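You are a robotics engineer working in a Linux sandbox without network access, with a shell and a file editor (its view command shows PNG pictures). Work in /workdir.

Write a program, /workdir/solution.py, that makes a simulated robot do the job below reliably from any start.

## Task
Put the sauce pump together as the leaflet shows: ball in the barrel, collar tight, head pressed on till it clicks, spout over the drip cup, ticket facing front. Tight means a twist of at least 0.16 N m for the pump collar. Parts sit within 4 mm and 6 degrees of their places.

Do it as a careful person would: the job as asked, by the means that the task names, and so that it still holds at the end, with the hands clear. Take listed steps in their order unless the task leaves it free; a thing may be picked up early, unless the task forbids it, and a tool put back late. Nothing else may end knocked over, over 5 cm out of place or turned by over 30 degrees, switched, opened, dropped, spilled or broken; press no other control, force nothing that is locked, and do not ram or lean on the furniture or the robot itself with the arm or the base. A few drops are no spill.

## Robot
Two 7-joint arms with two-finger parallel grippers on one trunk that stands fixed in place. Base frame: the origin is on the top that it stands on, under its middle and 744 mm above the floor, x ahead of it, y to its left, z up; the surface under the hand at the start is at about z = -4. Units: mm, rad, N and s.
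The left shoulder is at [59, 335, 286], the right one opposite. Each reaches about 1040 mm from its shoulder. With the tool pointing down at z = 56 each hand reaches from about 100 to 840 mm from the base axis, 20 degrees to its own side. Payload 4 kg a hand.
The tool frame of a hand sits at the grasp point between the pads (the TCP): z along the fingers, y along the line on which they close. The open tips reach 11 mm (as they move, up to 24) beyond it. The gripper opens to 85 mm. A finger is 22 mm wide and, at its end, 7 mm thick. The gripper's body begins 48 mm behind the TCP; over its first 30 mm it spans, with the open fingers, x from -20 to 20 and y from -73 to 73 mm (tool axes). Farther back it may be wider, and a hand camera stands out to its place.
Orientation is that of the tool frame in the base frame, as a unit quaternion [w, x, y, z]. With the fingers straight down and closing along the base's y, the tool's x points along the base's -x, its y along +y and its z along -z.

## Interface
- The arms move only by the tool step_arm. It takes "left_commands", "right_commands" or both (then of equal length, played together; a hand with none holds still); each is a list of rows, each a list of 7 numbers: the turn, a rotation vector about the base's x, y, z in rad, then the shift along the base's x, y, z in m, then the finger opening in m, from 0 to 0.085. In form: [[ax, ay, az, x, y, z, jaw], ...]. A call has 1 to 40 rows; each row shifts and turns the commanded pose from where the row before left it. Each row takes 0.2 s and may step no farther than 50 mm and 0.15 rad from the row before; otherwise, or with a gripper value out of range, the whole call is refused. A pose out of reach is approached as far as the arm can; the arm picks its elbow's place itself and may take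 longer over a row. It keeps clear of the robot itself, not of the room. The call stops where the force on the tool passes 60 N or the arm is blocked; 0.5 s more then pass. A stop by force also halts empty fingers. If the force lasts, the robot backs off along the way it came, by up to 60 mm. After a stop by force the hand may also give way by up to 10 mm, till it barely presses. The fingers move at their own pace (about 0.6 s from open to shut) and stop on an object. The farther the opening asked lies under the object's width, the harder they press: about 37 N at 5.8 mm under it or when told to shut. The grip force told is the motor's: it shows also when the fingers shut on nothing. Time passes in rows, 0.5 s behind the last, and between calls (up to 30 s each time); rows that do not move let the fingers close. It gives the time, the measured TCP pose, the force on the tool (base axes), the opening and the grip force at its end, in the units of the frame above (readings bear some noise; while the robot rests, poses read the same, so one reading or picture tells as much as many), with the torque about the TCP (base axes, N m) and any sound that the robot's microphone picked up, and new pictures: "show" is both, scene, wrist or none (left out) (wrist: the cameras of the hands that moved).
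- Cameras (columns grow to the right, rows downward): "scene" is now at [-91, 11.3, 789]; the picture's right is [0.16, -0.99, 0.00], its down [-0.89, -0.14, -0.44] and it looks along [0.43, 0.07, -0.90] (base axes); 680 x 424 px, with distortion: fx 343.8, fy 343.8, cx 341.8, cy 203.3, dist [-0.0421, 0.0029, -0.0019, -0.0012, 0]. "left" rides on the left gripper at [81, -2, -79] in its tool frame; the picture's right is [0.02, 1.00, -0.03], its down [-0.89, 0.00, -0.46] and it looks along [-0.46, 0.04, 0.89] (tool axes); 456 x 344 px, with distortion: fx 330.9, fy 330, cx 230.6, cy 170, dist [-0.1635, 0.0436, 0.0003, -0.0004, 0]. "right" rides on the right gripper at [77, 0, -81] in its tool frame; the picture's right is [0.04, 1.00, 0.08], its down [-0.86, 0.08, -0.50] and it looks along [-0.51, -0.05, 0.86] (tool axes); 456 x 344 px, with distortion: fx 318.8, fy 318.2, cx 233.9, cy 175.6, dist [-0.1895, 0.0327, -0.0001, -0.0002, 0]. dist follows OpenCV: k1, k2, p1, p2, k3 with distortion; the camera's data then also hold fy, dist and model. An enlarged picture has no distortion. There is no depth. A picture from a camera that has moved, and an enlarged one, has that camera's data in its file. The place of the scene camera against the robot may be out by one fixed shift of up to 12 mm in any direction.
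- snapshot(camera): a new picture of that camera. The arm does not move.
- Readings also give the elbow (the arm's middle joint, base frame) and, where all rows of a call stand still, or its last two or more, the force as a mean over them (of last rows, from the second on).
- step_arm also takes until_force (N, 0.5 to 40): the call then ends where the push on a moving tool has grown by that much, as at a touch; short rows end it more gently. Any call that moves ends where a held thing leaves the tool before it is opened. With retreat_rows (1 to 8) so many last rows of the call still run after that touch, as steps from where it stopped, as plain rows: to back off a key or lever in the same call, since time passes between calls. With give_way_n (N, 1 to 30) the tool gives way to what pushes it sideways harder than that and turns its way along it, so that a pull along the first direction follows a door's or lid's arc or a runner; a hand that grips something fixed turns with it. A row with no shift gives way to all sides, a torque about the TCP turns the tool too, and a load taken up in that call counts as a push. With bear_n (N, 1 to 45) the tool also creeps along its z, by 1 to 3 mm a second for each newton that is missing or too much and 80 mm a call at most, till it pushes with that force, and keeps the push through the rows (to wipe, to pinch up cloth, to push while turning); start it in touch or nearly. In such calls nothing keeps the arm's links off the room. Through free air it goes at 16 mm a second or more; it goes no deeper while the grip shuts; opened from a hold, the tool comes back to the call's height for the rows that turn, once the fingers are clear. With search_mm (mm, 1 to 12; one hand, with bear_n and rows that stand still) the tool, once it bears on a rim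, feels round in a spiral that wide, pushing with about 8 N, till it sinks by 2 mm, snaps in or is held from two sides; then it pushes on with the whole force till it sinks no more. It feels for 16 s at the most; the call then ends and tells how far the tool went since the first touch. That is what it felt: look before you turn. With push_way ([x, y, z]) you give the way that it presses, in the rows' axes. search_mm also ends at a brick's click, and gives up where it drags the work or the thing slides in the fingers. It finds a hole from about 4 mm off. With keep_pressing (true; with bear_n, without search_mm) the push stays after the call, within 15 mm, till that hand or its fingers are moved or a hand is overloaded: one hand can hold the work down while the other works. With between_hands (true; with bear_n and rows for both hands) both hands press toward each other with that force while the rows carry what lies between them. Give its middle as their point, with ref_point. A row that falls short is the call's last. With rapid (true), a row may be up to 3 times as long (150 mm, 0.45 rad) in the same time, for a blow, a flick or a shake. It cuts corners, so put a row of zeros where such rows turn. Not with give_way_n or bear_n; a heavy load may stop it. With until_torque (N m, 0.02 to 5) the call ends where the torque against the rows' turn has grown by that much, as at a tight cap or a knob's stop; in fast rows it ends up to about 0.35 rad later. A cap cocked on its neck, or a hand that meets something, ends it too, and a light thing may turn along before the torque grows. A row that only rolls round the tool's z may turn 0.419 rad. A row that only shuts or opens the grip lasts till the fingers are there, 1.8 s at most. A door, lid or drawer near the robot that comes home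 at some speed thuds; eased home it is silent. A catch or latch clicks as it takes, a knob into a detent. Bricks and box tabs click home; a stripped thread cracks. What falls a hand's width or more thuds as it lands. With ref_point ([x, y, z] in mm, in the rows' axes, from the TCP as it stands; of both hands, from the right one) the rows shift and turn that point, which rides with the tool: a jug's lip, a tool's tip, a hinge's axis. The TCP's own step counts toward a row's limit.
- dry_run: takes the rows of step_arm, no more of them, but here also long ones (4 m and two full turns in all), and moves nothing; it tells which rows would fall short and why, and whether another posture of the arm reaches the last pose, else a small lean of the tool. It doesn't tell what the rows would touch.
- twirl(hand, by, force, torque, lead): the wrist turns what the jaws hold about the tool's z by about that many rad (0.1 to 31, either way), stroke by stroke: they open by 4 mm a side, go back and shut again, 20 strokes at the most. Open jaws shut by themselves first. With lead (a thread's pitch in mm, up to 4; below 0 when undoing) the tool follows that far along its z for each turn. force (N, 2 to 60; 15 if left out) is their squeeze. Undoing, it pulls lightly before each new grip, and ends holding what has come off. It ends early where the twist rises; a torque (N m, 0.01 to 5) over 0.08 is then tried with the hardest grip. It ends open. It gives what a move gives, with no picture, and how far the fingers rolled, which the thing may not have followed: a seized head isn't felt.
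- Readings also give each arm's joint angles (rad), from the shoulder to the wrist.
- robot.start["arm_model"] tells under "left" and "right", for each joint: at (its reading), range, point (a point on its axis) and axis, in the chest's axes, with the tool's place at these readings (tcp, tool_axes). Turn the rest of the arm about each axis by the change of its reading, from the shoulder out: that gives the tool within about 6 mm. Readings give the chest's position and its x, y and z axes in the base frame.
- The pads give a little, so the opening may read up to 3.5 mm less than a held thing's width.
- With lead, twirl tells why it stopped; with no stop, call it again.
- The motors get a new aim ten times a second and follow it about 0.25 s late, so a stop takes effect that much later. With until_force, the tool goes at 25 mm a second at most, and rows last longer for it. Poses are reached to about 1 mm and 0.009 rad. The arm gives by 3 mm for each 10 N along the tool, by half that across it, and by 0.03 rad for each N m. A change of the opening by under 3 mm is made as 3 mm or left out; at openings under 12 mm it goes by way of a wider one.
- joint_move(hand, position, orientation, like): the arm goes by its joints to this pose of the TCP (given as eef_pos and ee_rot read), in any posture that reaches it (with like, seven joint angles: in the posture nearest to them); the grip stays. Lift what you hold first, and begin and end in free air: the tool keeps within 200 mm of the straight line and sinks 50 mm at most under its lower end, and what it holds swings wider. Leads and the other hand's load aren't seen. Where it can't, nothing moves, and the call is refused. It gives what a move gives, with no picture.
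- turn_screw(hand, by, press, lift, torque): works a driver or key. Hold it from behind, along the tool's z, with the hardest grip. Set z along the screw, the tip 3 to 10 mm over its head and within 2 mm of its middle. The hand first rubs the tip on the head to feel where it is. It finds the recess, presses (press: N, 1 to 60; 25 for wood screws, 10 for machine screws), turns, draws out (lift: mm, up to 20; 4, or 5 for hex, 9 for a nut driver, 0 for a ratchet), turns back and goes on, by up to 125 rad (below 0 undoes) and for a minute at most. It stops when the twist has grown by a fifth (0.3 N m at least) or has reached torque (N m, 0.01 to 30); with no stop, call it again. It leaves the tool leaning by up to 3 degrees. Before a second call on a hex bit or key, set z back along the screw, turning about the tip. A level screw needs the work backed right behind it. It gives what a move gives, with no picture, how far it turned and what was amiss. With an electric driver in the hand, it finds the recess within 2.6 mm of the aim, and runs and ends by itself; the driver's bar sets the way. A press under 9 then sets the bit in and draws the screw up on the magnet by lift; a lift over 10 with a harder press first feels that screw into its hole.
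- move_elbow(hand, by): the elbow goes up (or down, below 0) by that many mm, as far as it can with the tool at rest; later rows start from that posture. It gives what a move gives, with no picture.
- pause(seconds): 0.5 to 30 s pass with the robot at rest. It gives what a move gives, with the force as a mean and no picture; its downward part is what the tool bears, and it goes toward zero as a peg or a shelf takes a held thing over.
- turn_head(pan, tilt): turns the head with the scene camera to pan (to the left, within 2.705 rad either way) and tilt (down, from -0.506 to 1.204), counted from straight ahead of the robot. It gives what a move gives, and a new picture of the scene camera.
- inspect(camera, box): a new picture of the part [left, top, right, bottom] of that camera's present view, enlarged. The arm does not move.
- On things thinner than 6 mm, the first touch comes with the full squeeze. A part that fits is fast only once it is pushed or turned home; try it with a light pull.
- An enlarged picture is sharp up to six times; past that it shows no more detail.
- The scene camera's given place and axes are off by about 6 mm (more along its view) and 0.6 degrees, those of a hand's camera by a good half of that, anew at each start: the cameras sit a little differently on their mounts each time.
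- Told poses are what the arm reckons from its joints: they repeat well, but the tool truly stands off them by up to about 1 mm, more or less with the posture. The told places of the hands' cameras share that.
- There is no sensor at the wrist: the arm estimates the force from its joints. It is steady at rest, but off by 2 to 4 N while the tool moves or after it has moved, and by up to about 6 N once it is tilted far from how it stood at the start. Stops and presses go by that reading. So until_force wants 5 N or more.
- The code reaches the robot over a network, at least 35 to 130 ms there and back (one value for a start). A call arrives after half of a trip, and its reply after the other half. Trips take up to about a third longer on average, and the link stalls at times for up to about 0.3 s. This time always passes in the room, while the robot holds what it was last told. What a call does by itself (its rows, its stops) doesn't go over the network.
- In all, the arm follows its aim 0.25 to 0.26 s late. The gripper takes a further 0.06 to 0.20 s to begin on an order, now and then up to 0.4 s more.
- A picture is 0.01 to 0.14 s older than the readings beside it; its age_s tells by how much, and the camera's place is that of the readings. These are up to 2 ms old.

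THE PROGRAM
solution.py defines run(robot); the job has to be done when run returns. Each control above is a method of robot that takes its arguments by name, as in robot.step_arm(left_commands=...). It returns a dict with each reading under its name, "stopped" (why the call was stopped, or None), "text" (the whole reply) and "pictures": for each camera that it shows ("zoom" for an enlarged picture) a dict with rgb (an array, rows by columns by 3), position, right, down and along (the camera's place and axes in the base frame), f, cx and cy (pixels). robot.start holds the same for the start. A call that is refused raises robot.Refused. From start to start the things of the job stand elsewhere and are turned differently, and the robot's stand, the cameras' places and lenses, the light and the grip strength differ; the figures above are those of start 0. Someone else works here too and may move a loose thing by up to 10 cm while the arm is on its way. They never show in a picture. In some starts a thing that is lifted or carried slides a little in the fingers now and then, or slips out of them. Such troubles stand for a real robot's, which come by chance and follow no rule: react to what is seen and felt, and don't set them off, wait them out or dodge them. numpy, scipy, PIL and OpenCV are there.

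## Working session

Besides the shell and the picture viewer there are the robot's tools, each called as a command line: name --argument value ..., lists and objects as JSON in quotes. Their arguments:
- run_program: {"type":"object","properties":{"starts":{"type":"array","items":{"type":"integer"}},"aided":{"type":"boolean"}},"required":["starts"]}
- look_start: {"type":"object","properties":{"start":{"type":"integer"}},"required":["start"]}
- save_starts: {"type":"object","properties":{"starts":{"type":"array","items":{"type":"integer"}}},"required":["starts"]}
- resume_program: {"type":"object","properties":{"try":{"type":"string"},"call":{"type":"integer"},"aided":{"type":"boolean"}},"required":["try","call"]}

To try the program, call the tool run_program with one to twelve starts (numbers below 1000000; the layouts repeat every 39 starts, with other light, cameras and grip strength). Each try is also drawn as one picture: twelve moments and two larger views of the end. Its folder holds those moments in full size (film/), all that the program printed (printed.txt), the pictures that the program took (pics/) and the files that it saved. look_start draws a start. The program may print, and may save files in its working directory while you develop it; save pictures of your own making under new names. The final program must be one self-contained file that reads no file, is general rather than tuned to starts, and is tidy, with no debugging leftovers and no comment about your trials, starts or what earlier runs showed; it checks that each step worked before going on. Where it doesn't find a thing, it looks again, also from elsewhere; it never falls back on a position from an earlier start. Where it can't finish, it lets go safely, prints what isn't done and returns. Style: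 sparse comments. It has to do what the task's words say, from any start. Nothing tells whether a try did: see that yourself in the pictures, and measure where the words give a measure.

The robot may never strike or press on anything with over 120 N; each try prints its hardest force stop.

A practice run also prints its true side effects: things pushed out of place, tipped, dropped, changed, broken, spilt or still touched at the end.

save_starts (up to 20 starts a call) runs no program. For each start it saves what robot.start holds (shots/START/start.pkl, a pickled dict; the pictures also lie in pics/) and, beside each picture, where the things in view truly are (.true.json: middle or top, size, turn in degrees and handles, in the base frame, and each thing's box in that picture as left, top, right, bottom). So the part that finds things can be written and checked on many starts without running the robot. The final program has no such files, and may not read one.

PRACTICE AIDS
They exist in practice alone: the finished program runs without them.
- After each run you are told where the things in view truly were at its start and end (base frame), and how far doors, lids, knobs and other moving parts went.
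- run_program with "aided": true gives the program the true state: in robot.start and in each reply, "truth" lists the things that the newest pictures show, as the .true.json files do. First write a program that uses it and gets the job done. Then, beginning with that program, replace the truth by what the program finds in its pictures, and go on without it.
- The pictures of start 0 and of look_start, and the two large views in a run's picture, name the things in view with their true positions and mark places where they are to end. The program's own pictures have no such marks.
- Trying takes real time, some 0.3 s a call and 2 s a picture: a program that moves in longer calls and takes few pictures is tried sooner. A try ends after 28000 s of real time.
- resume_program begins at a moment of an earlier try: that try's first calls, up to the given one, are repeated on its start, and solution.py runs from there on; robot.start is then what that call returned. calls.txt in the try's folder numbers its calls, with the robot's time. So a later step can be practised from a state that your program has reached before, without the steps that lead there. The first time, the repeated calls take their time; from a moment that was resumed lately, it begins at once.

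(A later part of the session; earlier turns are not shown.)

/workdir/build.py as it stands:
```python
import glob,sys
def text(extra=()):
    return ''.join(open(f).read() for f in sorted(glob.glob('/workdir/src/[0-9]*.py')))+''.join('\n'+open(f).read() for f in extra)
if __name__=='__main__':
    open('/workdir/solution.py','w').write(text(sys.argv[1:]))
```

```bash
cd /workdir && cat src/80*
```

```text
# ---------------------------------------------------------------- the job

# The leaflet's steps: the part, the thing that takes it and its place there; the heights over that place
# at which it is lined up and from which on it is caught there; and the push in N that it is set in with.
Step = namedtuple("Step", "part parent place hover catch push")
STEPS = [
    Step("pot", "stand", (0, 0, 5.3), 90, 0, 6),
    Step("lid", "pot", (0, 0, 95.2), 25, 0, 6),
    Step("barrel", "lid", (0, 0, -85.5), 128, 0, 6),
    Step("ball", "lid", (0, 0, -25.5), 84, 0, 6),
    Step("spring", "lid", (0, 0, -10.5), 66, 0, 6),
    Step("plunger", "lid", (0, 0, 25.5), 31, 13, 18),
    Step("collar", "lid", (0, 0, 17.2), 86, 14, 6),
    Step("head", "lid", (0, 0, 82.7), 21, 5, 18),
    Step("cup", "stand", (-95, 0, 5.3), 15, 0, 6),
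    Step("ticket", "stand", (-48.6, -100, 7), 24, 0, 6),
]
PARTS = [step.part for step in STEPS]
HIDDEN = "ball", "spring"
TOUCH = 6.0

Home = namedtuple("Home", "at tool")  # the poses of a part and of the tool when it was picked up


class Seat:
    """The pose that a part is to take, and the height that the fingers have to stay above."""

    def __init__(self, step, at, symmetry, rim):
        self.step, self.at, self.symmetry, self.rim = step, at, symmetry, rim

    def tool_pose(self, at, tool, jaw):
        T = at @ tool
        return shifted(T, EZ * max(0, self.rim + 1.5 - hand_model("hand", jaw).moved(T).foot))

    def options(self, arm, tool, jaw):
        if self.step.push > TOUCH and norm(tool[:2, 3]) > 30:
            return []
        poses = [at @ tool for at in spins(self.at, self.symmetry)]
        rise = (self.tool_pose(self.at, tool, jaw) - poses[0])[:3, 3]
        return [(arm, shifted(T, rise)) for T in poses]

    def miss(self, body):
        """How far a body's top is off sideways and upward, and by what angle it is turned."""
        error = inverse(nearest_spin(self.at, body.at, self.symmetry)) @ body.at
        top = EZ * body.height
        offset = apply(error, top) - top
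        return norm(offset[:2]), offset[2], norm(rotvec_of(error[:3, :3]))


class Job:
    def __init__(self, robot):
        self.rig, self.world = Rig(robot), World()
        self.mover = Mover(self.rig, self.world)
        self.sight = Sight(self.rig, self.world, self.mover)
        self.done, self.homes, self.fastened = [], {}, set()

    def seat(self, step):
        parent, place = self.world[step.parent], np.multiply(step.place, self.world.scale)
        origin, yaw = apply(parent.at, (*place[:2], parent.height)) + EZ * (place[2] - parent.height), parent.yaw
        if step.part == "head":
            yaw = heading(origin - self.seated("cup").origin)
        rim = parent.top if step.part in (*HIDDEN, "plunger") else self.world.table
        return Seat(step, upright(origin, yaw), symmetry_of(step.part), rim)

    def loose_seat(self, name, at):
        return Seat(Step(name, None, None, 50, 0, TOUCH), at, 1, self.world.table)

    def seated(self, name):
        return Body(name, SHAPES[name], self.seat(STEPS[PARTS.index(name)]).at, self.world.scale)

    def approach(self, name, seat):
        """Brings a hand near a part, if possible in a grip that suits its seat. Returns the plan, by the latest look."""
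        for _ in range(5):
            body = self.world[name]
            plan = seat and plan_transfer(self.mover, body, seat) or plan_transfer(self.mover, body, None)
            if plan:
                self.mover.bring(plan.arm, before_grip(body, plan), plan.grip.jaw)
            seen = self.sight.refresh(name)
            change = nearest_spin(seen.at, body.at, symmetry_of(name)) @ inverse(body.at)
            if plan and is_near(change @ plan.pick, plan.pick, 5, 0.1):
                return plan._replace(pick=change @ plan.pick)
            if not plan and is_near(change @ body.at, body.at, 4, 0.5):
                self.make_room(seen)
        raise Trouble(f"there was no way to grip the {name}")

    def pick(self, name, seat):
        _, arm, grip, target = plan = self.approach(name, seat)
        body = self.world[name]
        start, tips = before_grip(body, plan), hand_model("hand", grip.jaw).moved(target).foot
        lift = EZ * (start - target)[2, 3]
        arm.move([start])
        if hand_model("hand", grip.width).moved(target).foot < body.foot + 1:
            error = EZ * np.clip(arm.lower(shifted(target, EZ * (body.foot - tips - 6)), TOUCH) - 6, -3, 3)
            target, body = shifted(target, error), body.moved(shifted(body.at, error))
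        blocked = arm.lower(target, TOUCH + 2) > 2
        if not blocked:
            arm.set_jaw(max(grip.width - 6, 0))
        if not arm.is_gripping or abs(arm.opening - grip.width) > 4:
            self.mover.failures.append((arm, target))
            if blocked or arm.is_gripping:
                self.mover.bad_holds.append(grip.hold)
            arm.set_jaw(grip.jaw)
            arm.move([start], stride=15)
            raise Trouble(f"the fingers did not get hold of the {name}")
        arm.load = body.moved(inverse(target) @ body.at)
        self.homes[name] = Home(self.world.bodies.pop(name).at, target)
        arm.move([shifted(target, lift)], stride=12)
        return arm

    def line_up(self, arm, seat, T):
        """Holds the part over its seat, measures both, and returns the seat and the tool's pose at it."""
        for attempt in range(5):
            at = nearest_spin(seat.at, T @ arm.load.at, seat.symmetry)
            hover = shifted(at, EZ * seat.step.hover * self.world.scale) @ inverse(arm.load.at)
            settled = attempt and is_near(hover, arm.aim, 2, 0.02 * attempt)
            if is_near(hover, shifted(arm.aim, EZ * (hover - arm.aim)[2, 3]), 10, 0.2):
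                arm.move([hover], stride=15)
            else:
                self.mover.bring(arm, hover)
            if not arm.is_gripping:
                raise Trouble(f"the {arm.load.name} slipped out")
            if settled:
                return seat, seat.tool_pose(at, inverse(arm.load.at), arm.opening)
            before = arm.load.at
            self.sight.measure_held(arm, seat.step.parent)
            log('slide',(arm.load.at-before)[:3,3],np.degrees(rotvec_of(arm.load.at[:3,:3]@before[:3,:3].T)))
            if not is_near(arm.load.at, before, 40, 0.2):
                raise Trouble(f"the {arm.load.name} has turned in the fingers")
            seat = self.seat(seat.step) if seat.step.parent else seat
        raise Trouble(f"the {arm.load.name} does not line up")

    def insert(self, arm, seat, T):
        """Lowers the held part into a seat. Returns whether it has yet to fall the rest of the way."""
        step = seat.step
        for attempt in range(3):
            seat, T = self.line_up(arm, seat, T)
            falls = seat.miss(arm.load.moved(T @ arm.load.at))[1] > 1
            bottom = T if falls else shifted(T, -5 * EZ)
            arm.lower(bottom, TOUCH)
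            log('GAP',(arm.at - T)[2, 3])
            if attempt and (arm.at - T)[2, 3] > step.catch + 2:
                arm.follow([], rest=2, bear_n=TOUCH + 4 * attempt, search_mm=3, push_way=[0, 0, -1])
                bottom = shifted(arm.aim, EZ * (bottom - arm.aim)[2, 3])
                arm.lower(bottom, TOUCH)
            gap = (arm.at - T)[2, 3]
            if step.push > TOUCH:
                arm.push(bottom, step.push + 5 * attempt)
                with suppress(Trouble):
                    self.sight.measure_held(arm, step.parent)
                gap = 0 if self.rig.clicked else seat.miss(arm.held)[1]
            if gap <= step.catch + 2:
                return falls
            arm.rise(8)
        raise Trouble(f"the {step.part} does not go in")

    def deliver(self, arm, seat):
        """Puts the held part into a seat, or aside if this grip does not allow that."""
        for gap in 14, 6:
            jaw = max(arm.opening + gap, 12.5)
            T = self.mover.best_pose(seat.options(arm, inverse(arm.load.at), arm.opening), jaw)[2]
            if T is not None:
                falls = self.insert(arm, seat, T)
                body = self.let_go(arm, jaw)
                if falls:
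                    self.world.put(body.moved(nearest_spin(seat.at, body.at, 0)))
                return
        if arm.load.name == "ticket" and abs(arm.load.at[2, 0]) > 0.96 and seat.step.parent:
            self.deliver(self.hand_over(arm, seat), seat)
        else:
            self.set_down(arm, seat)

    def hand_over(self, giver, seat):
        """Passes the ticket, held flat by its edges, to the other hand, which takes it by its faces."""
        taker, = (arm for arm in self.rig.arms if arm is not giver)
        hold, jaw, top = HOLDS["ticket"][0], 18.0, unit(EZ - giver.sign * EY)
        tips = pose(EZ * (hold.floor + 2) * self.world.scale, turn(EX * hold.lean[0]) @ turn(EZ * PI / 2))
        grips = spins(tips @ pose(EZ * fingertip(hold.width), DOWN), 2)
        grips = [grip for grip in grips if self.mover.best_pose(seat.options(taker, grip, hold.width), jaw)[1]] or grips

        def grip_at(at):
            return self.mover.best_pose([(taker, at @ grip) for grip in grips], jaw)[2]

        for _ in range(2):
            face = top * (1, 1, -1) * np.sign(giver.load.at[2, 0])
            places = [pose(spot + z * EZ, np.c_[face, np.cross(top, face), top])
                      for spot in self.world.free_spots(20) for z in (200, 300)]
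            self.mover.visit([(giver, at @ inverse(giver.load.at)) for at in places if grip_at(at) is not None], giver.opening)
            self.sight.measure_held(giver, None)
            if giver.held.axis[2] > 0:
                break
        T = grip_at(giver.held.at)
        if T is None:
            raise Trouble("the other hand cannot take it over")
        self.mover.travel(taker, T @ on(0, 0, -45), jaw)
        if taker.lower(T, TOUCH + 2) < 2:
            taker.set_jaw(0)
        if not taker.is_gripping:
            taker.set_jaw(jaw)
            taker.draw_back(30)
            raise Trouble("the other hand did not get hold of it")
        taker.load, giver.load = giver.held.moved(inverse(taker.at) @ giver.held.at), None
        giver.set_jaw(giver.opening + 14)
        giver.draw_back(40)
        return taker

    def set_down(self, arm, seat=None):
        """Lowers the held part onto a free place, if possible one from where it can be taken to its seat."""
        load, jaw, options = arm.load, max(arm.opening + 12, 12.5), []
        body = load.moved(self.homes[load.name].tool @ load.at if load.name in SLENDER else pose(R=righted(load)))
        centred = shifted(body.at, -np.r_[body.middle[:2], body.foot])
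        spots = self.world.free_spots(body.reach + 20)
        for at in [at @ centred for spot in spots for at in spins(pose(spot), 8)]:
            T = at @ inverse(load.at)
            option = arm, shifted(T, EZ * max(self.world.table + 1.2 - hand_model("hand", jaw).moved(T).foot, 0))
            if self.mover.best_pose([option], jaw, limit=6)[1]:
                options.append(option)
                if seat and len(options) < 16 and plan_transfer(self.mover, load.moved(at), seat):
                    options = [option]
                    break
        _, T = self.mover.visit(options, jaw, lift=30)
        arm.lower(shifted(T, -2 * EZ), TOUCH)
        self.sight.refresh(self.let_go(arm, jaw).name)

    def let_go(self, arm, jaw):
        body, arm.load = arm.held, None
        self.world.put(body)
        arm.set_jaw(jaw)
        arm.draw_back(max(body.top + 20 - arm.hand.foot, 20))
        return body

    def put_back(self, arm):
        """Gets rid of a held part: where it stood before, on a free place, or straight down."""
        name = arm.load.name
        with suppress(Trouble):
            self.deliver(arm, self.loose_seat(name, self.homes[name].at))
        if arm.load:
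            with suppress(Trouble):
                self.set_down(arm)
        if arm.load:
            arm.lower(shifted(arm.aim, EZ * (self.world.table - arm.held.foot)), TOUCH)
            self.let_go(arm, arm.opening + 12)

    def from_above(self, at, symmetry, opening, jaw, ignored, lift):
        """Brings a hand straight over a pose. Returns it and the tool pose that puts its fingertips there."""
        poses = [spin @ pose(EZ * fingertip(opening), DOWN) for spin in spins(at, symmetry)]
        return self.mover.visit(list(itertools.product(self.rig.arms, poses)), jaw, ignored, lift)

    def straddle(self, body, at):
        """Sets the open fingers round a part of the pump that is to be turned about an upright pose."""
        hold = HOLDS[body.name][0]
        width, tips = hold.width * body.scale, shifted(at, EZ * hold.floor * body.scale)
        arm, T = self.from_above(tips, 2 * symmetry_of(body.name), width, width + 16, [body.name, "lid"], 35)
        if arm.lower(T, TOUCH + 2) > 2:
            arm.rise(35)
            raise Trouble(f"the fingers met something on their way to the {body.name}")
        return arm, width

    def tighten(self, collar):
        arm, _ = self.straddle(collar, pose(collar.origin))
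        reply = self.rig.call("twirl", hand=arm.side, by=24, force=25, torque=0.4, lead=4)
        arm.aim, arm.samples, arm.jaw = arm.at, 1, min(arm.opening, 85.0)
        if "rose to the torque" in reply["text"]:
            self.fastened.add("collar")
        arm.rise(40)
        self.sight.update(self.world["lid"])

    def press(self, body, seat):
        """Presses a part home from the top with shut fingertips."""
        arm, T = self.from_above(shifted(seat.at, EZ * (body.top - seat.at[2, 3])), 0, 0, 0, [body.name], 20)
        bottom = shifted(T, EZ * (seat.at[2, 3] + body.height - body.top - 5))
        arm.lower(bottom, TOUCH)
        arm.push(bottom, 44)
        arm.move([shifted(T, 25 * EZ)], stride=15)
        arm.set_jaw(60)
        if body.name == "head" and not (self.rig.clicked or "head" in self.fastened):
            raise Trouble("it did not click")

    def put_fingers_on(self, body, places, way):
        """Sets shut fingertips on a body, if a hand can go on a given way from one of the places. Returns that hand."""
        poses = [at @ pose(EZ * fingertip(0), DOWN) for at in places]
        options = [(arm, T) for arm, T in itertools.product(self.rig.arms, poses)
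                   if all(self.mover.best_pose([(arm, shifted(T, share * way))], 0, [body.name])[1] for share in (0, 1, 0.5))]
        if not options:
            return None
        arm, T = self.mover.visit(options, 0, [body.name], 15)
        arm.lower(shifted(T, EZ * (body.foot - body.top)), TOUCH)
        return arm

    def drag(self, body):
        """Tries to slide a part under the fingertips to where there is more room, or to roll it as far as they reach."""
        for way, leans in itertools.product(self.world.ways_out(body, self.rig.fixtures), ([0], both(0.4), both(0.7))):
            way = unit(way) * 28 if rolls(body) else way
            spot = body.middle - unit(way) * 0.3 * min(norm(way), body.top - body.foot)
            places = [at @ pose(R=turn(EY * lean)) @ on(-PAD * np.sign(lean), 0) for lean in leans
                      for at in spins(upright((*spot[:2], body.top), heading(way)), 2 if rolls(body) else 12)]
            if arm := self.put_fingers_on(body, places, way):
                arm.follow([shifted(arm.aim, way)], stride=3, bear_n=TOUCH, push_way=[0, 0, -1])
                self.world.put(body.moved(shifted(body.at, way / (2 if rolls(body) else 1))))
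                return arm
        return None

    def topple(self, pot):
        """Tries to tip a fallen pot toward standing, over a lower edge, with the fingertips on the edge above it."""
        for way in self.world.ways_over(pot, self.rig.fixtures):
            edge = upright((*(pot.middle + way * pot.height / 2)[:2], pot.top), heading(way))
            arc = [pot.height * (np.sin(angle) * way + (np.cos(angle) - 1) * EZ) for angle in np.arange(1, 11) / 10]
            if arm := self.put_fingers_on(pot, spins(edge, 2), arc[-1] + 45 * way):
                arm.follow([shifted(arm.aim, shift) for shift in arc], stride=4, bear_n=TOUCH)
                arm.lower(shifted(arm.aim, 45 * way), 2 * TOUCH)
                return arm
        return None

    def make_room(self, body):
        """Shifts a part that cannot be gripped as it lies."""
        arm = body.name == "pot" and body.axis[2] < 0.3 and self.topple(body) or self.drag(body)
        if not arm:
            raise Trouble(f"no hand can get at the {body.name}")
        arm.rise(body.top + 20 - arm.hand.foot)
        self.mover.park(arm)
        if not self.sight.update(self.world[body.name], Sight.CLEAR):
            self.sight.search(body.name)

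    def swivel(self, head, angle):
        arm, width = self.straddle(head, upright(head.origin, head.yaw))
        arm.set_jaw(width - 3)
        arm.move([pose(arm.aim[:3, 3], turn(EZ * angle) @ arm.aim[:3, :3])])
        arm.set_jaw(width + 16)
        arm.rise(40)

    def clear_way(self, step):
        """Puts aside the loose parts that lie where this one has to go."""
        ghost = self.seated(step.part)
        blockers = [body for body in self.world.without(step.part, *self.done) if step.parent == "stand"
                    and body.name in PARTS and ghost.clearance(body.cloud * (1, 1, 0) + EZ * ghost.foot) < 4]
        for body in sorted(blockers, key=lambda body: not plan_transfer(self.mover, body, None)):
            self.set_down(self.pick(body.name, None))

    def locate(self, step):
        """Where a part is. One that was put in its seat or lost on the way is looked for there first."""
        name, seat = step.part, self.seat(step)
        body, seated = self.world.bodies.get(name), self.seated(name)
        if body and seat.miss(body)[0] > 15:
            return body
        if name in HIDDEN:
            if name in self.sight.contents(self.seated("barrel")):
                self.world.put(seated)
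                return seated
        elif body:
            return self.sight.refresh(name)
        elif name in self.homes:
            for height in sorted({0, 0.7 * step.catch}):
                if self.sight.update(seated.moved(shifted(seated.at, height * EZ)), Sight.SURE):
                    return self.world[name]
        return self.sight.search(name)

    def advance(self, step):
        """Does the next thing that a step needs. Returns whether it is complete."""
        name = step.part
        for arm in self.rig.arms:
            if arm.load and arm.load.name == name:
                self.deliver(arm, self.seat(step))
            elif arm.load:
                self.set_down(arm)
        body, seat = self.locate(step), self.seat(step)
        aside, above, angle = seat.miss(body)
        log('miss',name,round(aside,1),round(above,1),round(np.degrees(angle),1))
        askew = wrap(heading(seat.at[:3, 0]) - body.yaw)
        caught = step.catch and aside < 12 and body.axis[2] > 0.98 and -12 < above < step.catch + 3
        if caught and self.rig.clicked:
            self.fastened.add(name)
        if not caught and (aside > 3.5 or angle > 0.075 or abs(above) > 3.5):
            self.sight.check([part for part in PARTS if part != name and part not in self.done])
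            self.clear_way(step)
            self.deliver(self.pick(name, seat), seat)
        elif name == "collar" and (above > 3 or name not in self.fastened):
            self.tighten(body)
        elif caught and (above > 5 if name in self.fastened else above > 3.5 or name == "head"):
            self.press(body, seat)
        elif name == "head" and abs(askew) > 0.05:
            self.swivel(body, askew)
        else:
            self.world.put(body.moved(shifted(body.at, -above * EZ)))
            return True
        return False

    def install(self, step):
        troubles = []
        for _ in range(14):
            try:
                if self.advance(step):
                    return
            except Trouble as trouble:
                print(f"Trouble with the {step.part}: {trouble}.")
                troubles.append(str(trouble))
                self.check_grip(give_up=len(troubles) % 3 == 0)
                if troubles.count(troubles[-1]) == (2 if isinstance(trouble, Missing) else 4):
                    break
        raise Trouble(f"the {step.part} could not be put in its place")

    def check_grip(self, give_up):
        for arm in self.rig.arms:
            if arm.load:
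                arm.set_jaw(arm.jaw)
                if not arm.is_gripping:
                    arm.load = None
                elif give_up:
                    with suppress(Trouble):
                        self.put_back(arm)

    def prepare(self):
        self.rig.turn_head(0.0, 1.02)
        self.sight.calibrate(self.sight.survey())
        self.sight.find(["board", "pot", "lid", "barrel", "collar", "head", "cup", "ticket", "plunger", "spring", "ball"],
                        self.sight.survey())
        if "ticket" in self.world.bodies:
            ticket = self.world["ticket"]
            under = upright((*ticket.origin[:2], self.world.table), ticket.yaw)
            self.sight.update(Body("rest", SHAPES["rest"], under, self.world.scale))

    def assemble(self):
        for step in STEPS[len(self.done):]:
            self.install(step)
            self.done.append(step.part)
            if step.part in ("barrel", "plunger", "collar"):
                self.world.join(step.parent, step.part, pose(step.place))
        for step in reversed(STEPS[PARTS.index("head"):]):
            self.mover.park_all()
            self.done.remove(step.part)
            self.install(step)
            self.done.append(step.part)

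    def finish(self):
        """Sets down whatever a hand still holds and takes both hands away."""
        with suppress(Trouble, Unsafe):
            self.check_grip(give_up=True)
        for arm in self.rig.arms:
            with suppress(Trouble, Unsafe):
                self.mover.park(arm)


def run(robot):
    job = Job(robot)
    try:
        job.prepare()
        job.assemble()
    except (Trouble, Unsafe) as trouble:
        print(f"Stopped because {trouble}. Not done: {', '.join(part for part in PARTS if part not in job.done)}.")
    finally:
        job.finish()
```

```bash
cd /workdir && cp drop.json drop.full && cp drop.off drop.json && echo "063_start125/state_203.pkl:barrel 063_start128/state_125.pkl:pot 063_start134/state_241.pkl:barrel 063_start129/state_853.pkl:head" > resume.txt && python3 lint.py && python3 build.py hooks.py && ls runs | tail -12 && cat sm.sh ev.sh f.sh
```

```text
ARITY 1979 set()
ARITY 2371 ', '.join((part for part in PARTS if part not in job.done))
UNDEF top self
UNDEF push log
UNDEF line_up log
UNDEF insert log
UNDEF advance log
unused []
stored only set()
self attrs unknown {'parent', 'CLEAR', 'part', 'SURE', 'WAYS', 'LIKELY', 'catch', 'ROOM', 'place', 'ALOFT'}
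lines 2373 longest 127
062_start121
062_start122
062_start123
062_start88
063_start124
063_start125
063_start128
063_start129
063_start130
063_start132
063_start134
063_start135
#!/bin/bash
# one-line summaries of a run: last miss of each part, troubles
for d in /workdir/runs/$1_start*; do echo -n "${d##*start}: "; awk '/ miss /{m[$5]=$6"/"$7"/"$8; n[$5]++} /heard: snap/{s++} /rose to the torque/{t++} /left the tool/&&!/PRINT/{d++} /PRINT/{p++} END{split("pot lid barrel plunger collar head cup ticket",P," "); for(i=1;i<=8;i++) printf "%s%d %s ", substr(P[i],1,3), n[P[i]], m[P[i]]; printf "snap%d tight%d drops%d prints%d\n",s,t,d,p}' $d/o.txt; done
#!/bin/bash
for d in /workdir/runs/$1_start${2:-*}; do echo -n "${d##*start}: "; grep -E "DROP|FAIL|PRINT|left the tool" $d/o.txt | grep -v "on purpose" | sed -E 's/^\[([0-9]+)[^]]*\] /\1 /; s/DROP (\w+) \[.* ([0-9]+)\.[0-9]? *\]/DROP \1 z\2/; s/PRINT Trouble with the \w+: //; s/(FAIL \w+).*/\1/; s/ step_arm.*left the tool.*/SLIP/; s/the //g; s/there (was|is) //' | uniq -c -f1 | sed -E 's/^ *1 //; s/^ *([2-9]) /\1x /' | tr '\n' '|'; echo; done
#!/bin/bash
# f.sh RUN START from to [width]
awk -v a=$3 -v b=$4 '{n=substr($1,2)+0} n>=a&&n<=b' /workdir/runs/$1_start$2/o.txt | sed -E 's/^\[([0-9]+)[^]]*\]/\1/; s/ +/ /g; s/\[ /\[/g; s/heard: None//; s/step_arm //; s/until_force/uf/; s/PRINT Trouble with the /!/; s/stop: stopped in row [0-9]+ .[a-z]+ hand.: the force on the tool changed by as m?u?c?h?/TOUCH/' | cut -c1-${5:-150}
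```

resume_program --try "063_start125" --call 203 --aided true

```text
start 125: the program ran to its end; ended at 290 s after 95 calls; force stops 0; side effects: pump pot was dropped, not set down; picture: runs/064_start125/film.png
truly, at the start (base frame, mm): square sauce pot middle [403.0, 215.0, 42.0], turned 10.0 degrees; sauce pot lid middle [219.0, 4.0, 5.0], turned -80.0 degrees; pump barrel middle [481.0, -325.0, 62.0], turned 162.0 degrees; valve ball middle [415.0, -420.0, 3.0], turned 95.0 degrees; pump spring middle [297.0, -474.0, 8.0], turned 52.0 degrees; drip cup middle [190.0, -318.0, 3.0], turned -48.0 degrees; oyster sauce ticket middle [224.0, 160.0, 19.0], turned 136.0 degrees; pump collar middle [326.0, -371.0, 6.0], turned 15.0 degrees; pump head middle [457.0, -499.0, 4.0], turned -122.0 degrees; tasting cups carton middle [647.0, -573.0, 95.0], turned -29.0 degrees; draining board middle [456.0, -373.0, 13.0], turned -95.0 degrees; leaflet middle [649.0, -126.0, 117.0], turned -80.0 degrees
truly, at the end (base frame, mm): square sauce pot middle [372.0, -126.0, 48.0], turned 6.0 degrees; sauce pot lid middle [370.0, -125.0, 108.0], turned 6.0 degrees; pump barrel middle [371.0, -125.0, 73.0], turned -69.0 degrees; valve ball middle [416.0, -420.0, 3.0], turned 96.0 degrees; pump spring middle [297.0, -474.0, 8.0], turned 52.0 degrees; pump plunger middle [100.0, -434.0, 25.0], turned -157.0 degrees; drip cup middle [190.0, -318.0, 3.0], turned -48.0 degrees; oyster sauce ticket middle [224.0, 160.0, 19.0], turned 136.0 degrees; pump collar middle [326.0, -371.0, 6.0], turned 15.0 degrees; pump head middle [457.0, -499.0, 4.0], turned -122.0 degrees; child shirts carton middle [449.0, 696.0, 86.0], turned -86.0 degrees; folded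 red t-shirt middle [1.0, 803.0, 42.0], turned -84.0 degrees
```

resume_program --try "063_start128" --call 125 --aided true

```text
start 128: the program ran to its end; ended at 190 s after 72 calls; force stops 0; side effects: none; picture: runs/065_start128/film.png
truly, at the start (base frame, mm): square sauce pot middle [431.0, 174.0, 42.0], turned 67.0 degrees; sauce pot lid middle [168.0, 182.0, 5.0], turned 152.0 degrees; pump barrel middle [473.0, -285.0, 62.0], turned -130.0 degrees; pump spring middle [164.0, -114.0, 8.0], turned 55.0 degrees; pump plunger middle [373.0, -154.0, 31.0], turned -28.0 degrees; drip cup middle [247.0, -281.0, 4.0], turned -43.0 degrees; oyster sauce ticket middle [318.0, 216.0, 19.0], turned 94.0 degrees; pump collar middle [120.0, -202.0, 6.0], turned -109.0 degrees; pump head middle [397.0, -466.0, 4.0], turned -8.0 degrees; leaflet middle [589.0, -32.0, 115.0], turned -96.0 degrees; tasting cups carton middle [582.0, -530.0, 84.0], turned -138.0 degrees; draining board middle [407.0, -314.0, 13.0], turned -107.0 degrees
truly, at the end (base frame, mm): square sauce pot middle [376.0, -38.0, 48.0], turned -4.0 degrees; sauce pot lid middle [168.0, 182.0, 5.0], turned 152.0 degrees; pump barrel middle [473.0, -285.0, 62.0], turned -130.0 degrees; valve ball middle [344.0, -314.0, 3.0], turned 57.0 degrees; pump spring middle [164.0, -114.0, 8.0], turned 55.0 degrees; pump plunger middle [373.0, -154.0, 31.0], turned -28.0 degrees; drip cup middle [247.0, -281.0, 4.0], turned -43.0 degrees; oyster sauce ticket middle [318.0, 216.0, 19.0], turned 94.0 degrees; pump collar middle [120.0, -202.0, 6.0], turned -109.0 degrees; pump head middle [397.0, -466.0, 4.0], turned -8.0 degrees; tasting cups carton middle [582.0, -530.0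, 84.0], turned -138.0 degrees
```

resume_program --try "063_start134" --call 241 --aided true

```text
start 134: the program ran to its end; ended at 433 s after 160 calls; force stops 0; side effects: none; picture: runs/066_start134/film.png
truly, at the start (base frame, mm): square sauce pot middle [325.0, 196.0, 43.0], turned 13.0 degrees; sauce pot lid middle [163.0, 176.0, 7.0], turned -9.0 degrees; pump barrel middle [415.0, -187.0, 62.0], turned 73.0 degrees; valve ball middle [355.0, -253.0, 5.0], turned -108.0 degrees; pump spring middle [347.0, 81.0, 10.0], turned -4.0 degrees; pump plunger middle [556.0, -283.0, 26.0], turned 36.0 degrees; drip cup middle [178.0, -195.0, 6.0], turned -78.0 degrees; oyster sauce ticket middle [267.0, 358.0, 20.0], turned 31.0 degrees; pump collar middle [192.0, -109.0, 8.0], turned -61.0 degrees; pump head middle [363.0, -377.0, 6.0], turned -81.0 degrees; leaflet middle [630.0, 3.0, 135.0], turned -91.0 degrees; tasting cups carton middle [606.0, -468.0, 93.0], turned -96.0 degrees; draining board middle [383.0, -244.0, 15.0], turned -85.0 degrees; ticket rest middle [267.0, 358.0, 1.0], turned -149.0 degrees; tasting cups carton middle [630.0, 438.0, 93.0], turned -89.0 degrees
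truly, at the end (base frame, mm): square sauce pot middle [357.0, -4.0, 48.0], turned -2.0 degrees; sauce pot lid middle [357.0, -4.0, 106.0], turned -1.0 degrees; pump barrel middle [357.0, -5.0, 72.0], turned -122.0 degrees; valve ball middle [355.0, -253.0, 5.0], turned -108.0 degrees; pump spring middle [337.0, 73.0, 10.0], turned 7.0 degrees; pump plunger middle [556.0, -283.0, 26.0], turned 36.0 degrees; drip cup middle [178.0, -195.0, 6.0], turned -78.0 degrees; oyster sauce ticket middle [267.0, 358.0, 20.0], turned 31.0 degrees; pump collar middle [192.0, -109.0, 8.0], turned -61.0 degrees; pump head middle [363.0, -377.0, 6.0], turned -81.0 degrees; ticket rest middle [267.0, 358.0, 1.0], turned -149.0 degrees
```

```bash
cd /workdir && ./f.sh 064 125 0 2000 130 | grep -v "^[0-9]* m[0-9]" | head -30; echo; ./f.sh 065 128 0 2000 130 | grep -v "^[0-9]* m[0-9]" | head -30; echo; ./f.sh 066 134 0 2000 130 | grep -v "^[0-9]* m[0-9]" | head -50
```

```text
203 STEP barrel
237 miss barrel 313.0 -121.4 86.0
245 plan barrel 2.0r NONE
245 plan barrel 0.1r right cost 5.2 grip 1.6 tilt 12 roll 2.1
252 right {'uf': 8.0} pos [463.5, -430.3, 28.4] F [0.4, -0.4, 0.6] open 45.2 stop: 
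254 plan barrel 0.3r right cost 11.9 grip 8.9 tilt 46 roll 2.1
258 right {'uf': 6.0} pos [441.9, 37.9, 22.5] F [0.8, -0.1, 2.6] open 30.4 stop: 
263 miss barrel 185.3 -126.6 86.3
270 plan barrel 0.3r right cost 11.4 grip 8.9 tilt 46 roll 2.1
279 right {'uf': 8.0} pos [452.9, 36.1, 19.2] F [-0.6, -0.6, 1.5] open 45.2 stop: 
286 slide [-0.3 -0.4 1.5] [0.1 -0.1 -0.2]
288 right {'uf': 6.0} pos [376.0, -133.0, 153.8] F [-0.5, -0.1, 1.6] open 29.6 TOUCH 
288 GAP 0.9564815358000374
293 miss barrel 0.2 0.5 0.3
297 END maxrss 311 cpu 26

125 STEP pot
156 miss pot 243.1 -57.7 90.3
165 plan pot 0.6r left cost 10.6 grip 9.5 tilt 46 roll 1.3
173 left {'uf': 8.0} pos [454.5, 207.8, 50.4] F [2.6, -1.2, -2.0] open 16.7 stop: 
181 slide [3.7 1.5 6.1] [-0.7 4.5 -0.3]
185 slide [0.3 0.2 0. ] [-0.1 0. -0. ]
187 left {'uf': 6.0} pos [365.2, -87.2, 106.4] F [-2.4, -0.7, -0.8] open 2.9 TOUCH 
187 GAP 1.4224995765076187
192 miss pot 1.2 0.0 0.3
196 END maxrss 305 cpu 18

241 STEP barrel
273 miss barrel 85.0 -117.2 81.4
280 plan barrel 2.2r NONE
280 plan barrel 0.7r right cost 16.8 grip 3.0 tilt 24 roll -1.3
288 right {'uf': 8.0} pos [410.0, -80.5, 27.7] F [-0.2, -0.7, 0.5] open 43.5 stop: 
291 !barrel: the fingers did not get hold of the barrel.
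291 miss barrel 84.4 -115.7 80.9
298 plan barrel 2.3r NONE
298 plan barrel 1.1r left cost 20.2 grip 19.1 tilt 12 roll -0.0
310 left {'uf': 8.0} pos [428.4, -103.5, 22.8] F [0.4, 1.2, 2.7] open 44.2 stop: 
312 plan barrel 2.3r NONE
312 plan barrel 1.0r right cost 22.5 grip 3.5 tilt 24 roll -1.5
315 left {'uf': 6.0} pos [346.7, 225.5, 23.8] F [0.6, -0.1, 1.2] open 28.2 TOUCH 
320 miss barrel 240.9 -119.3 86.2
327 plan barrel 1.1r NONE
327 plan barrel 0.0r left cost 7.4 grip 1.3 tilt 12 roll 0.2
335 left {'uf': 8.0} pos [309.8, 230.1, 23.4] F [0.8, 1.4, 0.7] open 43.2 stop: 
338 !barrel: the fingers did not get hold of the barrel.
338 miss barrel 241.4 -121.0 85.9
345 plan barrel 1.2r NONE
345 plan barrel 0.0r right cost 11.6 grip 10.3 tilt 0 roll -1.2
358 right {'uf': 8.0} pos [350.6, 224.5, 19.2] F [0.0, 0.2, 1.6] open 43.5 stop: 
360 plan barrel 1.1r NONE
360 plan barrel 1.0r right cost 21.8 grip 9.0 tilt 46 roll -0.7
363 right {'uf': 6.0} pos [355.8, 210.0, 19.5] F [-0.5, 0.8, 1.8] open 28.2 TOUCH 
368 miss barrel 192.6 -122.1 86.3
374 plan barrel 1.0r right cost 21.8 grip 9.0 tilt 46 roll -0.8
382 right {'uf': 8.0} pos [309.6, 176.0, 21.3] F [2.1, -2.3, 0.5] open 43.5 stop: 
389 slide [-0.6 -1.1 0.7] [0.2 -0.1 -0.6]
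391 right {'uf': 6.0} pos [365.5, -3.3, 150.4] F [-1.1, 0.4, 0.4] open 28.5 TOUCH 
391 GAP 0.4955754631435241
396 miss barrel 0.2 0.3 0.6
400 END maxrss 310 cpu 39
```

```bash
cd /workdir && mv resume.txt resume.off && rm -f drop.json && ls stop.txt 2>&1; cat src/50_robot.py src/55_motion.py
```

```text
ls: cannot access 'stop.txt': No such file or directory
# ---------------------------------------------------------------- the robot

class Trouble(Exception):
    """A step did not go as planned."""


class Missing(Trouble):
    """A thing was not found although the cameras looked everywhere."""


class Unsafe(Exception):
    """The hands keep meeting things where the way seems clear."""


class Arm:
    def __init__(self, rig, side):
        self.rig, self.side, self.sign = rig, side, 1 if side == "left" else -1
        self.lens = Lens(side, rig.readings["pictures"][side])
        self.mount = inverse(self.at) @ told_pose(self.lens.data)
        self.shoulder = np.array([60.0, 330.0 * self.sign, 286.0])
        self.sweep = Body(side + " upper arm", ARM_SWEEP, on(*self.shoulder[:2]))
        self.aim, self.samples, self.jaw, self.load = self.at, 1, 85.0, None

    def reading(self, name):
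        return np.array(self.rig.readings[f"{self.side}_{name}"])

    @property
    def at(self):
        rotation = Rotation.from_quat(np.roll(self.reading("ee_rot"), -1))
        return pose(self.reading("eef_pos"), rotation.as_matrix())

    @property
    def opening(self):
        return float(self.reading("opening"))

    @property
    def is_gripping(self):
        return self.opening > self.jaw + 1.2

    @property
    def hand(self):
        return hand_model(self.side + " hand", self.opening).moved(self.at)

    @property
    def held(self):
        return self.load.moved(self.at @ self.load.at)

    def bodies(self):
        wrist, elbow = self.shoulder + self.wrist(self.at), self.reading("elbow")
        links = Body(self.side + " arm", [rod(self.shoulder, elbow, 54), rod(elbow, wrist, 48)])
        return [self.hand, links] + ([self.held] if self.load else [])

    def wrist(self, T):
        return T[:3, 3] - WRIST_TO_TCP * T[:3, 2] - self.shoulder

    def posture(self, T):
        """The wrist's azimuth, radius and height, the hand's roll from outward, and its tilt."""
        wrist, tilt = self.wrist(T), swing(-EZ, T[:3, 2])
        roll = wrap(heading(turn(-tilt) @ T[:3, 0]) - heading(wrist))
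        return np.array([heading(wrist), norm(wrist[:2]), wrist[2], roll, *tilt[:2]])

    def pose_of(self, posture):
        azimuth, radius, height, roll, *tilt = posture
        R = turn([*tilt, 0]) @ turn(EZ * (azimuth + roll)) @ DOWN
        return pose(self.shoulder + radius * level(azimuth) + height * EZ + WRIST_TO_TCP * R[:, 2], R)

    def present_posture(self):
        posture, roll = self.posture(self.aim), -self.sign * self.reading("joint angles")[6]
        posture[3] = roll + wrap(posture[3] - roll)
        return posture

    def within_reach(self, T):
        """The nearest pose at the same height that the wrist can take."""
        wrist = self.wrist(T)
        limits = np.sqrt(np.maximum(np.square(REACH) - wrist[2] ** 2, 200 ** 2))
        outward = level(heading(wrist))
        T = shifted(T, outward * (np.clip(norm(wrist[:2]), *limits) - norm(wrist[:2])))
        return pose(T[:3, 3], turn(np.cross(outward, EZ) * max(self.bend(T) - BEND, 0)) @ T[:3, :3])

    def bend(self, T):
        """The angle between forearm and tool, with the elbow up."""
        wrist = self.wrist(T)
        span = np.clip(norm(wrist), *REACH)
        pitch = np.arcsin(unit(wrist)[2]) - np.arccos((FOREARM ** 2 + span ** 2 - UPPER_ARM ** 2) / (2 * FOREARM * span))
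        return norm(swing(np.cos(pitch) * level(heading(wrist)) + np.sin(pitch) * EZ, T[:3, 2]))

    def reaches(self, T):
        wrist = self.wrist(T)
        return REACH[0] < norm(wrist) < REACH[1] and norm(wrist[:2]) > 200 and 0.15 < self.bend(T) < BEND

    def gaze(self, target, distance, roll, slant):
        """The tool pose that aims the camera at a point, rolled from outward and slanted from straight down."""
        R = turn(EZ * (heading(target - self.shoulder) + roll)) @ turn(EY * slant) @ DOWN
        R = R @ turn(swing(self.mount[:3, 2], EZ))
        camera = pose(R=R) @ self.mount @ self.lens.fix
        return pose(target - camera[:3, 3] - distance * camera[:3, 2], R)

    def rows(self, poses, stride, twist=0.14):
        rows = []
        for a, b in zip([self.aim] + list(poses), poses):
            rotation, shift = rotvec_of(b[:3, :3] @ a[:3, :3].T), b[:3, 3] - a[:3, 3]
            count = int(max(norm(shift) / stride, norm(rotation) / twist)) + 1
            rows += [np.r_[rotation / count, shift / count / 1000, self.jaw / 1000].tolist()] * count
        return rows

    def can_follow(self, poses):
        rows = self.rows(poses[::-len(poses) // 20][::-1], 1e3, 1.5)
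        return "every row is in reach" in self.rig.call("dry_run", **{self.side + "_commands": rows})["text"]

    def play(self, poses, stride, rest, **options):
        rows = self.rows(poses, stride) + [[0.0] * 6 + [self.jaw / 1000]] * rest
        for k in range(0, len(rows), 40):
            reply = self.rig.call("step_arm", **{self.side + "_commands": rows[k:k + 40]}, **options)
            if reply["stopped"] or "out of reach" in reply["text"]:
                break
        return reply

    def follow(self, poses, stride=48.0, rest=0, **options):
        """Moves through the poses and keeps track of the commanded pose."""
        start, goal = self.aim, poses[-1] if len(poses) else self.aim
        reply = self.play(poses, stride, rest, **options)
        miss = self.at[:3, 3] - goal[:3, 3]
        if "row's line" in (reply["stopped"] or ""):
            way = unit(goal[:3, 3] - start[:3, 3])
            self.aim = shifted(goal, way * (miss @ way))
        elif reply["stopped"] or "bear_n" in options or not is_near(self.at, goal, 1.8, 0.02):
            self.aim, self.samples = self.at, 1
        elif len(poses) and not options:
            self.samples = min(self.samples + 1, 8)
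            self.aim = shifted(goal, miss / self.samples)
        else:
            self.aim = goal
        return reply

    def move(self, poses, stride=48.0):
        """Moves through free air."""
        if not poses:
            return
        stopped = self.follow(poses, stride, rest=1)["stopped"]
        if not stopped and not is_near(self.aim, poses[-1], 1.8, 0.02) and is_near(self.at, poses[-1], 30, 0.1):
            stopped = self.follow(poses[-1:], stride, rest=1)["stopped"]
        if stopped and "left the tool" in stopped:
            raise Trouble("it slipped out of the fingers")
        self.rig.bumps += bool(stopped)
        if stopped and self.rig.bumps > 2:
            raise Unsafe("the hands keep meeting things on their way")
        if stopped or not is_near(self.at, poses[-1], 10, 0.06):
            raise Trouble(f"the {self.side} hand {'met something' if stopped else 'fell short'}")

    def jump(self, T):
        """Tries to go to a pose by the joints, and by stages into a posture far from their ends."""
        azimuth, _, _, roll, *_ = self.posture(T)
        plain = np.array([-self.sign * azimuth, 0.3, 0, 1.3, 0, 1.6, -self.sign * roll])
        for share in 1 / 3, 1 / 2, 1:
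            with suppress(Trouble):
                self.rig.call("joint_move", hand=self.side, position=T[:3, 3].tolist(),
                              orientation=np.roll(Rotation.from_matrix(T[:3, :3]).as_quat(), 1).tolist(),
                              like=(share * plain + (1 - share) * self.reading("joint angles")).tolist())
        self.aim, self.samples = self.at, 1
        return is_near(self.at, T, 10, 0.06)

    def rise(self, height):
        self.move([shifted(self.aim, height * EZ)], stride=15)

    def draw_back(self, height):
        """Rises by a height along the tool's own axis."""
        self.move([self.within_reach(shifted(self.aim, height * self.aim[:3, 2] / self.aim[2, 2]))], stride=15)

    def set_jaw(self, jaw):
        self.jaw = float(jaw)
        self.follow([], rest=2)

    def lower(self, goal, force):
        """Goes to the goal or to a touch, and returns how far it stayed above the goal."""
        self.follow([goal], stride=5, until_force=force)
        return self.at[2, 3] - goal[2, 3]

    def push(self, goal, force):
        """Pushes down to the goal, the force or a click.

        The arm yields sideways under load, so each small step also brings it back over the goal.
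        """
        limit, self.rig.clicked = self.reading("force")[2] + force, False
        for _ in range(30):
            above = (self.at - goal)[2, 3]
            if self.rig.clicked or above < 0 or self.reading("force")[2] > limit:
                break
            aim = shifted(goal, EZ * (above - 1.5)) @ inverse(self.at) @ self.aim
            stopped = self.play([aim], 15, 1)["stopped"]
            log('  push',(self.at-goal)[:3,3],self.reading("force"))
            self.aim = self.at if stopped else aim
        self.follow([shifted(goal, EZ * (self.at - goal)[2, 3])], rest=1)


class Rig:
    """The robot with its latest readings, arms and cameras."""

    def __init__(self, robot):
        self.robot, self.readings = robot, dict(robot.start)
        self.bumps, self.clicked = 0, False
        self.arms = [Arm(self, "left"), Arm(self, "right")]
        self.scene = Lens("scene", robot.start["pictures"]["scene"])
        self.lenses = [self.scene] + [arm.lens for arm in self.arms]
        self.head = told_pose(self.scene.data)
        self.fixtures = [MAST] + [Body(arm.side + " base", ARM_BASE, on(*arm.shoulder[:2])) for arm in self.arms]

    def call(self, name, **arguments):
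        try:
            reply = getattr(self.robot, name)(**arguments)
        except self.robot.Refused as refusal:
            raise Trouble(f"{name} was refused: {refusal}") from refusal
        self.readings.update(reply)
        self.clicked |= any(sound in str(reply.get("heard")) for sound in ("snap", "click"))
        return reply

    def bodies(self, besides=None):
        return self.fixtures + [body for arm in self.arms if arm is not besides for body in arm.bodies()]

    def turn_head(self, pan, tilt):
        self.head = told_pose(self.call("turn_head", pan=pan, tilt=tilt)["pictures"]["scene"])

    def viewpoint(self, lens):
        told = [arm.at @ arm.mount for arm in self.arms if arm.lens is lens] or [self.head]
        return told[0] @ lens.fix

    def enlarge(self, lens, low, high):
        box = np.r_[np.maximum(low, 0), np.minimum(high, lens.size)].tolist()
        return self.call("inspect", camera=lens.name, box=box)["pictures"]["zoom"]

    def close_up(self, lens, points, border):
        """A picture of some points with a border in mm, enlarged no more than is sharp."""
        at = self.viewpoint(lens)
        pixels, border = lens.pixels(at, points), border * lens.data["f"] / norm(points.mean(0) - at[:3, 3])
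        half = lens.size * np.clip(np.max((np.ptp(pixels, axis=0) + 2 * border) / lens.size), 1 / 6, 1) / 2
        middle = np.clip((pixels.min(0) + pixels.max(0)) / 2, half, lens.size - half)
        return self.enlarge(lens, middle - half, middle + half)

    def mosaic(self, lens, low, high, columns, rows):
        """One picture of a box, put together from enlarged tiles."""
        size = (high - low) / (columns, rows)
        tiles = [self.enlarge(lens, low + size * cell - 2, low + size * cell + size + 2)
                 for cell in itertools.product(range(columns), range(rows))]
        return stitched(self.enlarge(lens, low, high), tiles)


# ---------------------------------------------------------------- travel

class Mover:
    """Takes the hands from place to place without touching anything."""

    ROOM, ALOFT = 22.0, 460.0
    WAYS = [EZ] + [unit(level(k * PI / 4) + slope * EZ) for slope in (1, 0) for k in range(8)]

    def __init__(self, rig, world):
        self.rig, self.world = rig, world
        self.busy, self.failures, self.bad_holds = None, [], []

    def gauge(self, arm, jaw):
        """A function that tells how much room a hand and its load have at a pose."""
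        points = np.vstack([body.cloud for body in self.rig.bodies(arm) + self.world.without() + [arm.sweep]])
        riders = [hand_model("hand", jaw)] + ([arm.load] if arm.load else [])

        def room(T):
            bodies = [rider.moved(T @ rider.at) for rider in riders]
            return min(min(body.clearance(points, self.ROOM), body.foot - self.world.table) for body in bodies)

        return room

    def climb(self, arm, T, jaw, top):
        """Poses from T up to a height that edge away from whatever is near."""
        room = self.gauge(arm, jaw)
        path, here = [T], room(T)
        least = min(here - 1.5, 12)
        while T[2, 3] < top and len(path) < 50:
            stride, choices = np.clip(1.4 * here, 5, 30), []
            for way in self.WAYS:
                step = arm.within_reach(shifted(T, way * stride))
                choices.append((room(step), step))
                if choices[-1][0] >= (self.ROOM if here > 4 or way is not EZ else least):
                    break
            here, T = max(choices, key=lambda choice: choice[0] + 0.3 * choice[1][2, 3])
            if here < least:
                break
            path.append(T)
        return path

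    def arc(self, arm, a, b):
        """Poses from a to b that swing round the shoulder and keep the wrist off its stop."""
        start, end, roll = arm.posture(a), arm.posture(b), arm.present_posture()[3]
        start[3] = roll + wrap(start[3] - roll)
        change = end - start
        turning = np.hypot(change[0] + change[3], norm(change[4:]))
        count = int(max(turning / 0.13, norm(b[:3, 3] - a[:3, 3]) / 38)) + 1
        poses = [arm.pose_of(start + change * k / count) for k in range(1, count + 1)]
        for T, z in zip(poses, np.linspace(a[2, 3], b[2, 3], count + 1)[1:]):
            T[2, 3] = z
        return [arm.within_reach(T) for T in poses]

    def routes(self, arm, goal, jaw, heights):
        """Ways to the goal as (up, across, down), the low and roomy ones first."""
        legs = self.climb(arm, arm.aim, arm.opening, heights[-1]), self.climb(arm, goal, jaw, heights[-1])
        room, narrow = self.gauge(arm, max(arm.opening, jaw)), []
        for height in heights:
            if all(leg[-1][2, 3] >= height for leg in legs):
                up, down = (leg[:1 + sum(T[2, 3] < height for T in leg)] for leg in legs)
                across = self.arc(arm, up[-1], down[-1])
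                width, route = min(map(room, up[-1:] + across)), (up[1:], across, down[-2::-1])
                if width >= self.ROOM:
                    yield route
                elif width >= 5:
                    narrow.append((width, route))
        yield from (route for _, route in sorted(narrow, key=first, reverse=True))

    def travel(self, arm, goal, jaw=None):
        """Takes a hand to a pose. A new opening is set on the way, where there is room for it."""
        jaw = arm.jaw if jaw is None or arm.load else jaw
        if is_near(arm.aim, goal, 3, 0.03) and jaw == arm.jaw:
            return
        heights = max(arm.aim[2, 3], goal[2, 3]) + np.array([0, 15, 40, 70, 110, 150, 200, 260, 330])
        for up, across, down in itertools.islice(self.routes(arm, goal, jaw, heights), 4):
            route = up + across + down
            if arm.can_follow(route):
                if jaw != arm.jaw:
                    arm.move(up)
                    arm.set_jaw(jaw)
                    route = across + down
                return arm.move(route)
        for up, across, down in self.routes(arm, goal, jaw, [self.ALOFT]):
            arm.move(up)
            arm.set_jaw(jaw)
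            for k in 0, len(across) // 3, 2 * len(across) // 3, len(across) - 1:
                if arm.jump(across[k]) and arm.can_follow(across[k:] + down):
                    return arm.move(across[k:] + down)
        raise Trouble(f"there is no clear way for the {arm.side} hand")

    def park(self, arm):
        """Puts a hand aside, from where its camera watches the stand."""
        place = np.array([230.0, 600 * arm.sign, 350])
        out = heading(place - (self.world["stand"].origin if "stand" in self.world.bodies else (350, 0, 0)))
        self.travel(arm, pose(place, turn(level(out + PI / 2) * 0.5) @ turn(EZ * out) @ DOWN), 85.0)

    def park_all(self, besides=None):
        for arm in sorted(self.rig.arms, key=lambda arm: -abs(arm.aim[1, 3])):
            if arm is not besides:
                self.park(arm)

    def unwind(self, arm):
        """Turns an arm whose shoulder has wound itself up back to its plain posture, high over the table."""
        joints = np.abs(arm.reading("joint angles"))
        if joints[0] > 2.8 or joints[2] > 1.5 and not arm.load:
            with suppress(Trouble):
                self.travel(arm, arm.pose_of([0, 400, 440, arm.posture(arm.aim)[3], 0, 0]))
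                arm.jump(arm.aim)

    def bring(self, arm, goal, jaw=None):
        """Travels with the other hand out of the way. A goal that can't be reached is avoided from then on."""
        self.park_all(besides=arm)
        self.busy = arm
        self.unwind(arm)
        try:
            self.travel(arm, goal, jaw)
        except Trouble:
            self.failures.append((arm, goal))
            raise

    def effort(self, arm, T):
        """How awkward a pose is for an arm."""
        roll, stretch = abs(arm.posture(T)[3]), norm(arm.wrist(T))
        if roll > 2.7 or T[2, 2] > -0.5 or not (arm.reaches(T) and arm.reaches(shifted(T, 50 * EZ))):
            return np.inf
        cost = 6 * ramp(roll, 1.5, 2.7) ** 2 + 3 * ramp(stretch, 640, 720) ** 2 + 3 * ramp(stretch, 330, 256) ** 2
        cost += 6 * ramp(T[2, 2], -0.7, -0.5)
        cost += sum(10 * ramp(np.abs(T - F)[:3, :3].max(), 0.9, 0) for other, F in self.failures
                    if other is arm and norm((T - F)[:2, 3]) < 50)
        return cost + 0.1 * roll + 0.2 * np.abs(T - arm.aim)[:3, :3].max() + 0.001 * norm((T - arm.aim)[:3, 3])

    def crowding(self, T, jaw, ignored):
        """How near a hand comes to other things at a pose or a little above, and how much they block its camera."""
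        hand, bodies = hand_model("hand", jaw).moved(T), self.world.without(*ignored)
        points = np.vstack([body.cloud for body in bodies] + [body.cloud - 25 * EZ for body in bodies if body.name == "head"])
        room = hand.clearance(points[points[:, 2] > hand.foot - 0.3], 16)
        fixed = np.vstack([body.cloud + back * T[:3, 2] for body in self.rig.fixtures for back in (0, 110)])
        room = min(room, hand.clearance(fixed) - 10)
        if room < 1.5 or hand.foot < self.world.table + 0.4:
            return np.inf
        tips = hand.point(circle(8) * 10 + EZ * fingertip(jaw))
        hidden = ~in_sight(tips, hand.point((80, 0, -80)) + 30 * EZ, bodies, 15)
        return 14 * ramp(room, 16, 1.5) ** 2 + 3 * hidden.mean()

    def best_pose(self, options, jaw, ignored=(), limit=np.inf):
        """The cheapest of some (arm, tool pose) pairs, as (cost, arm, pose)."""
        best = limit, None, None
        for effort, arm, T in sorted(((self.effort(*option), *option) for option in options), key=first):
            if effort >= best[0]:
                break
            cost = effort + self.crowding(T, jaw, ignored)
            if cost < best[0]:
                best = cost, arm, T
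        return best

    def visit(self, options, jaw, ignored=(), lift=0.0):
        """Brings a hand over the best of some (arm, tool pose) pairs, and returns that pair."""
        for _ in range(4):
            _, arm, T = self.best_pose(options, jaw, ignored)
            if arm is None:
                break
            try:
                self.bring(arm, shifted(T, lift * EZ), jaw)
                return arm, T
            except Trouble:
                options = [option for option in options if option[1] is not T]
        raise Trouble("neither hand can get there")
```

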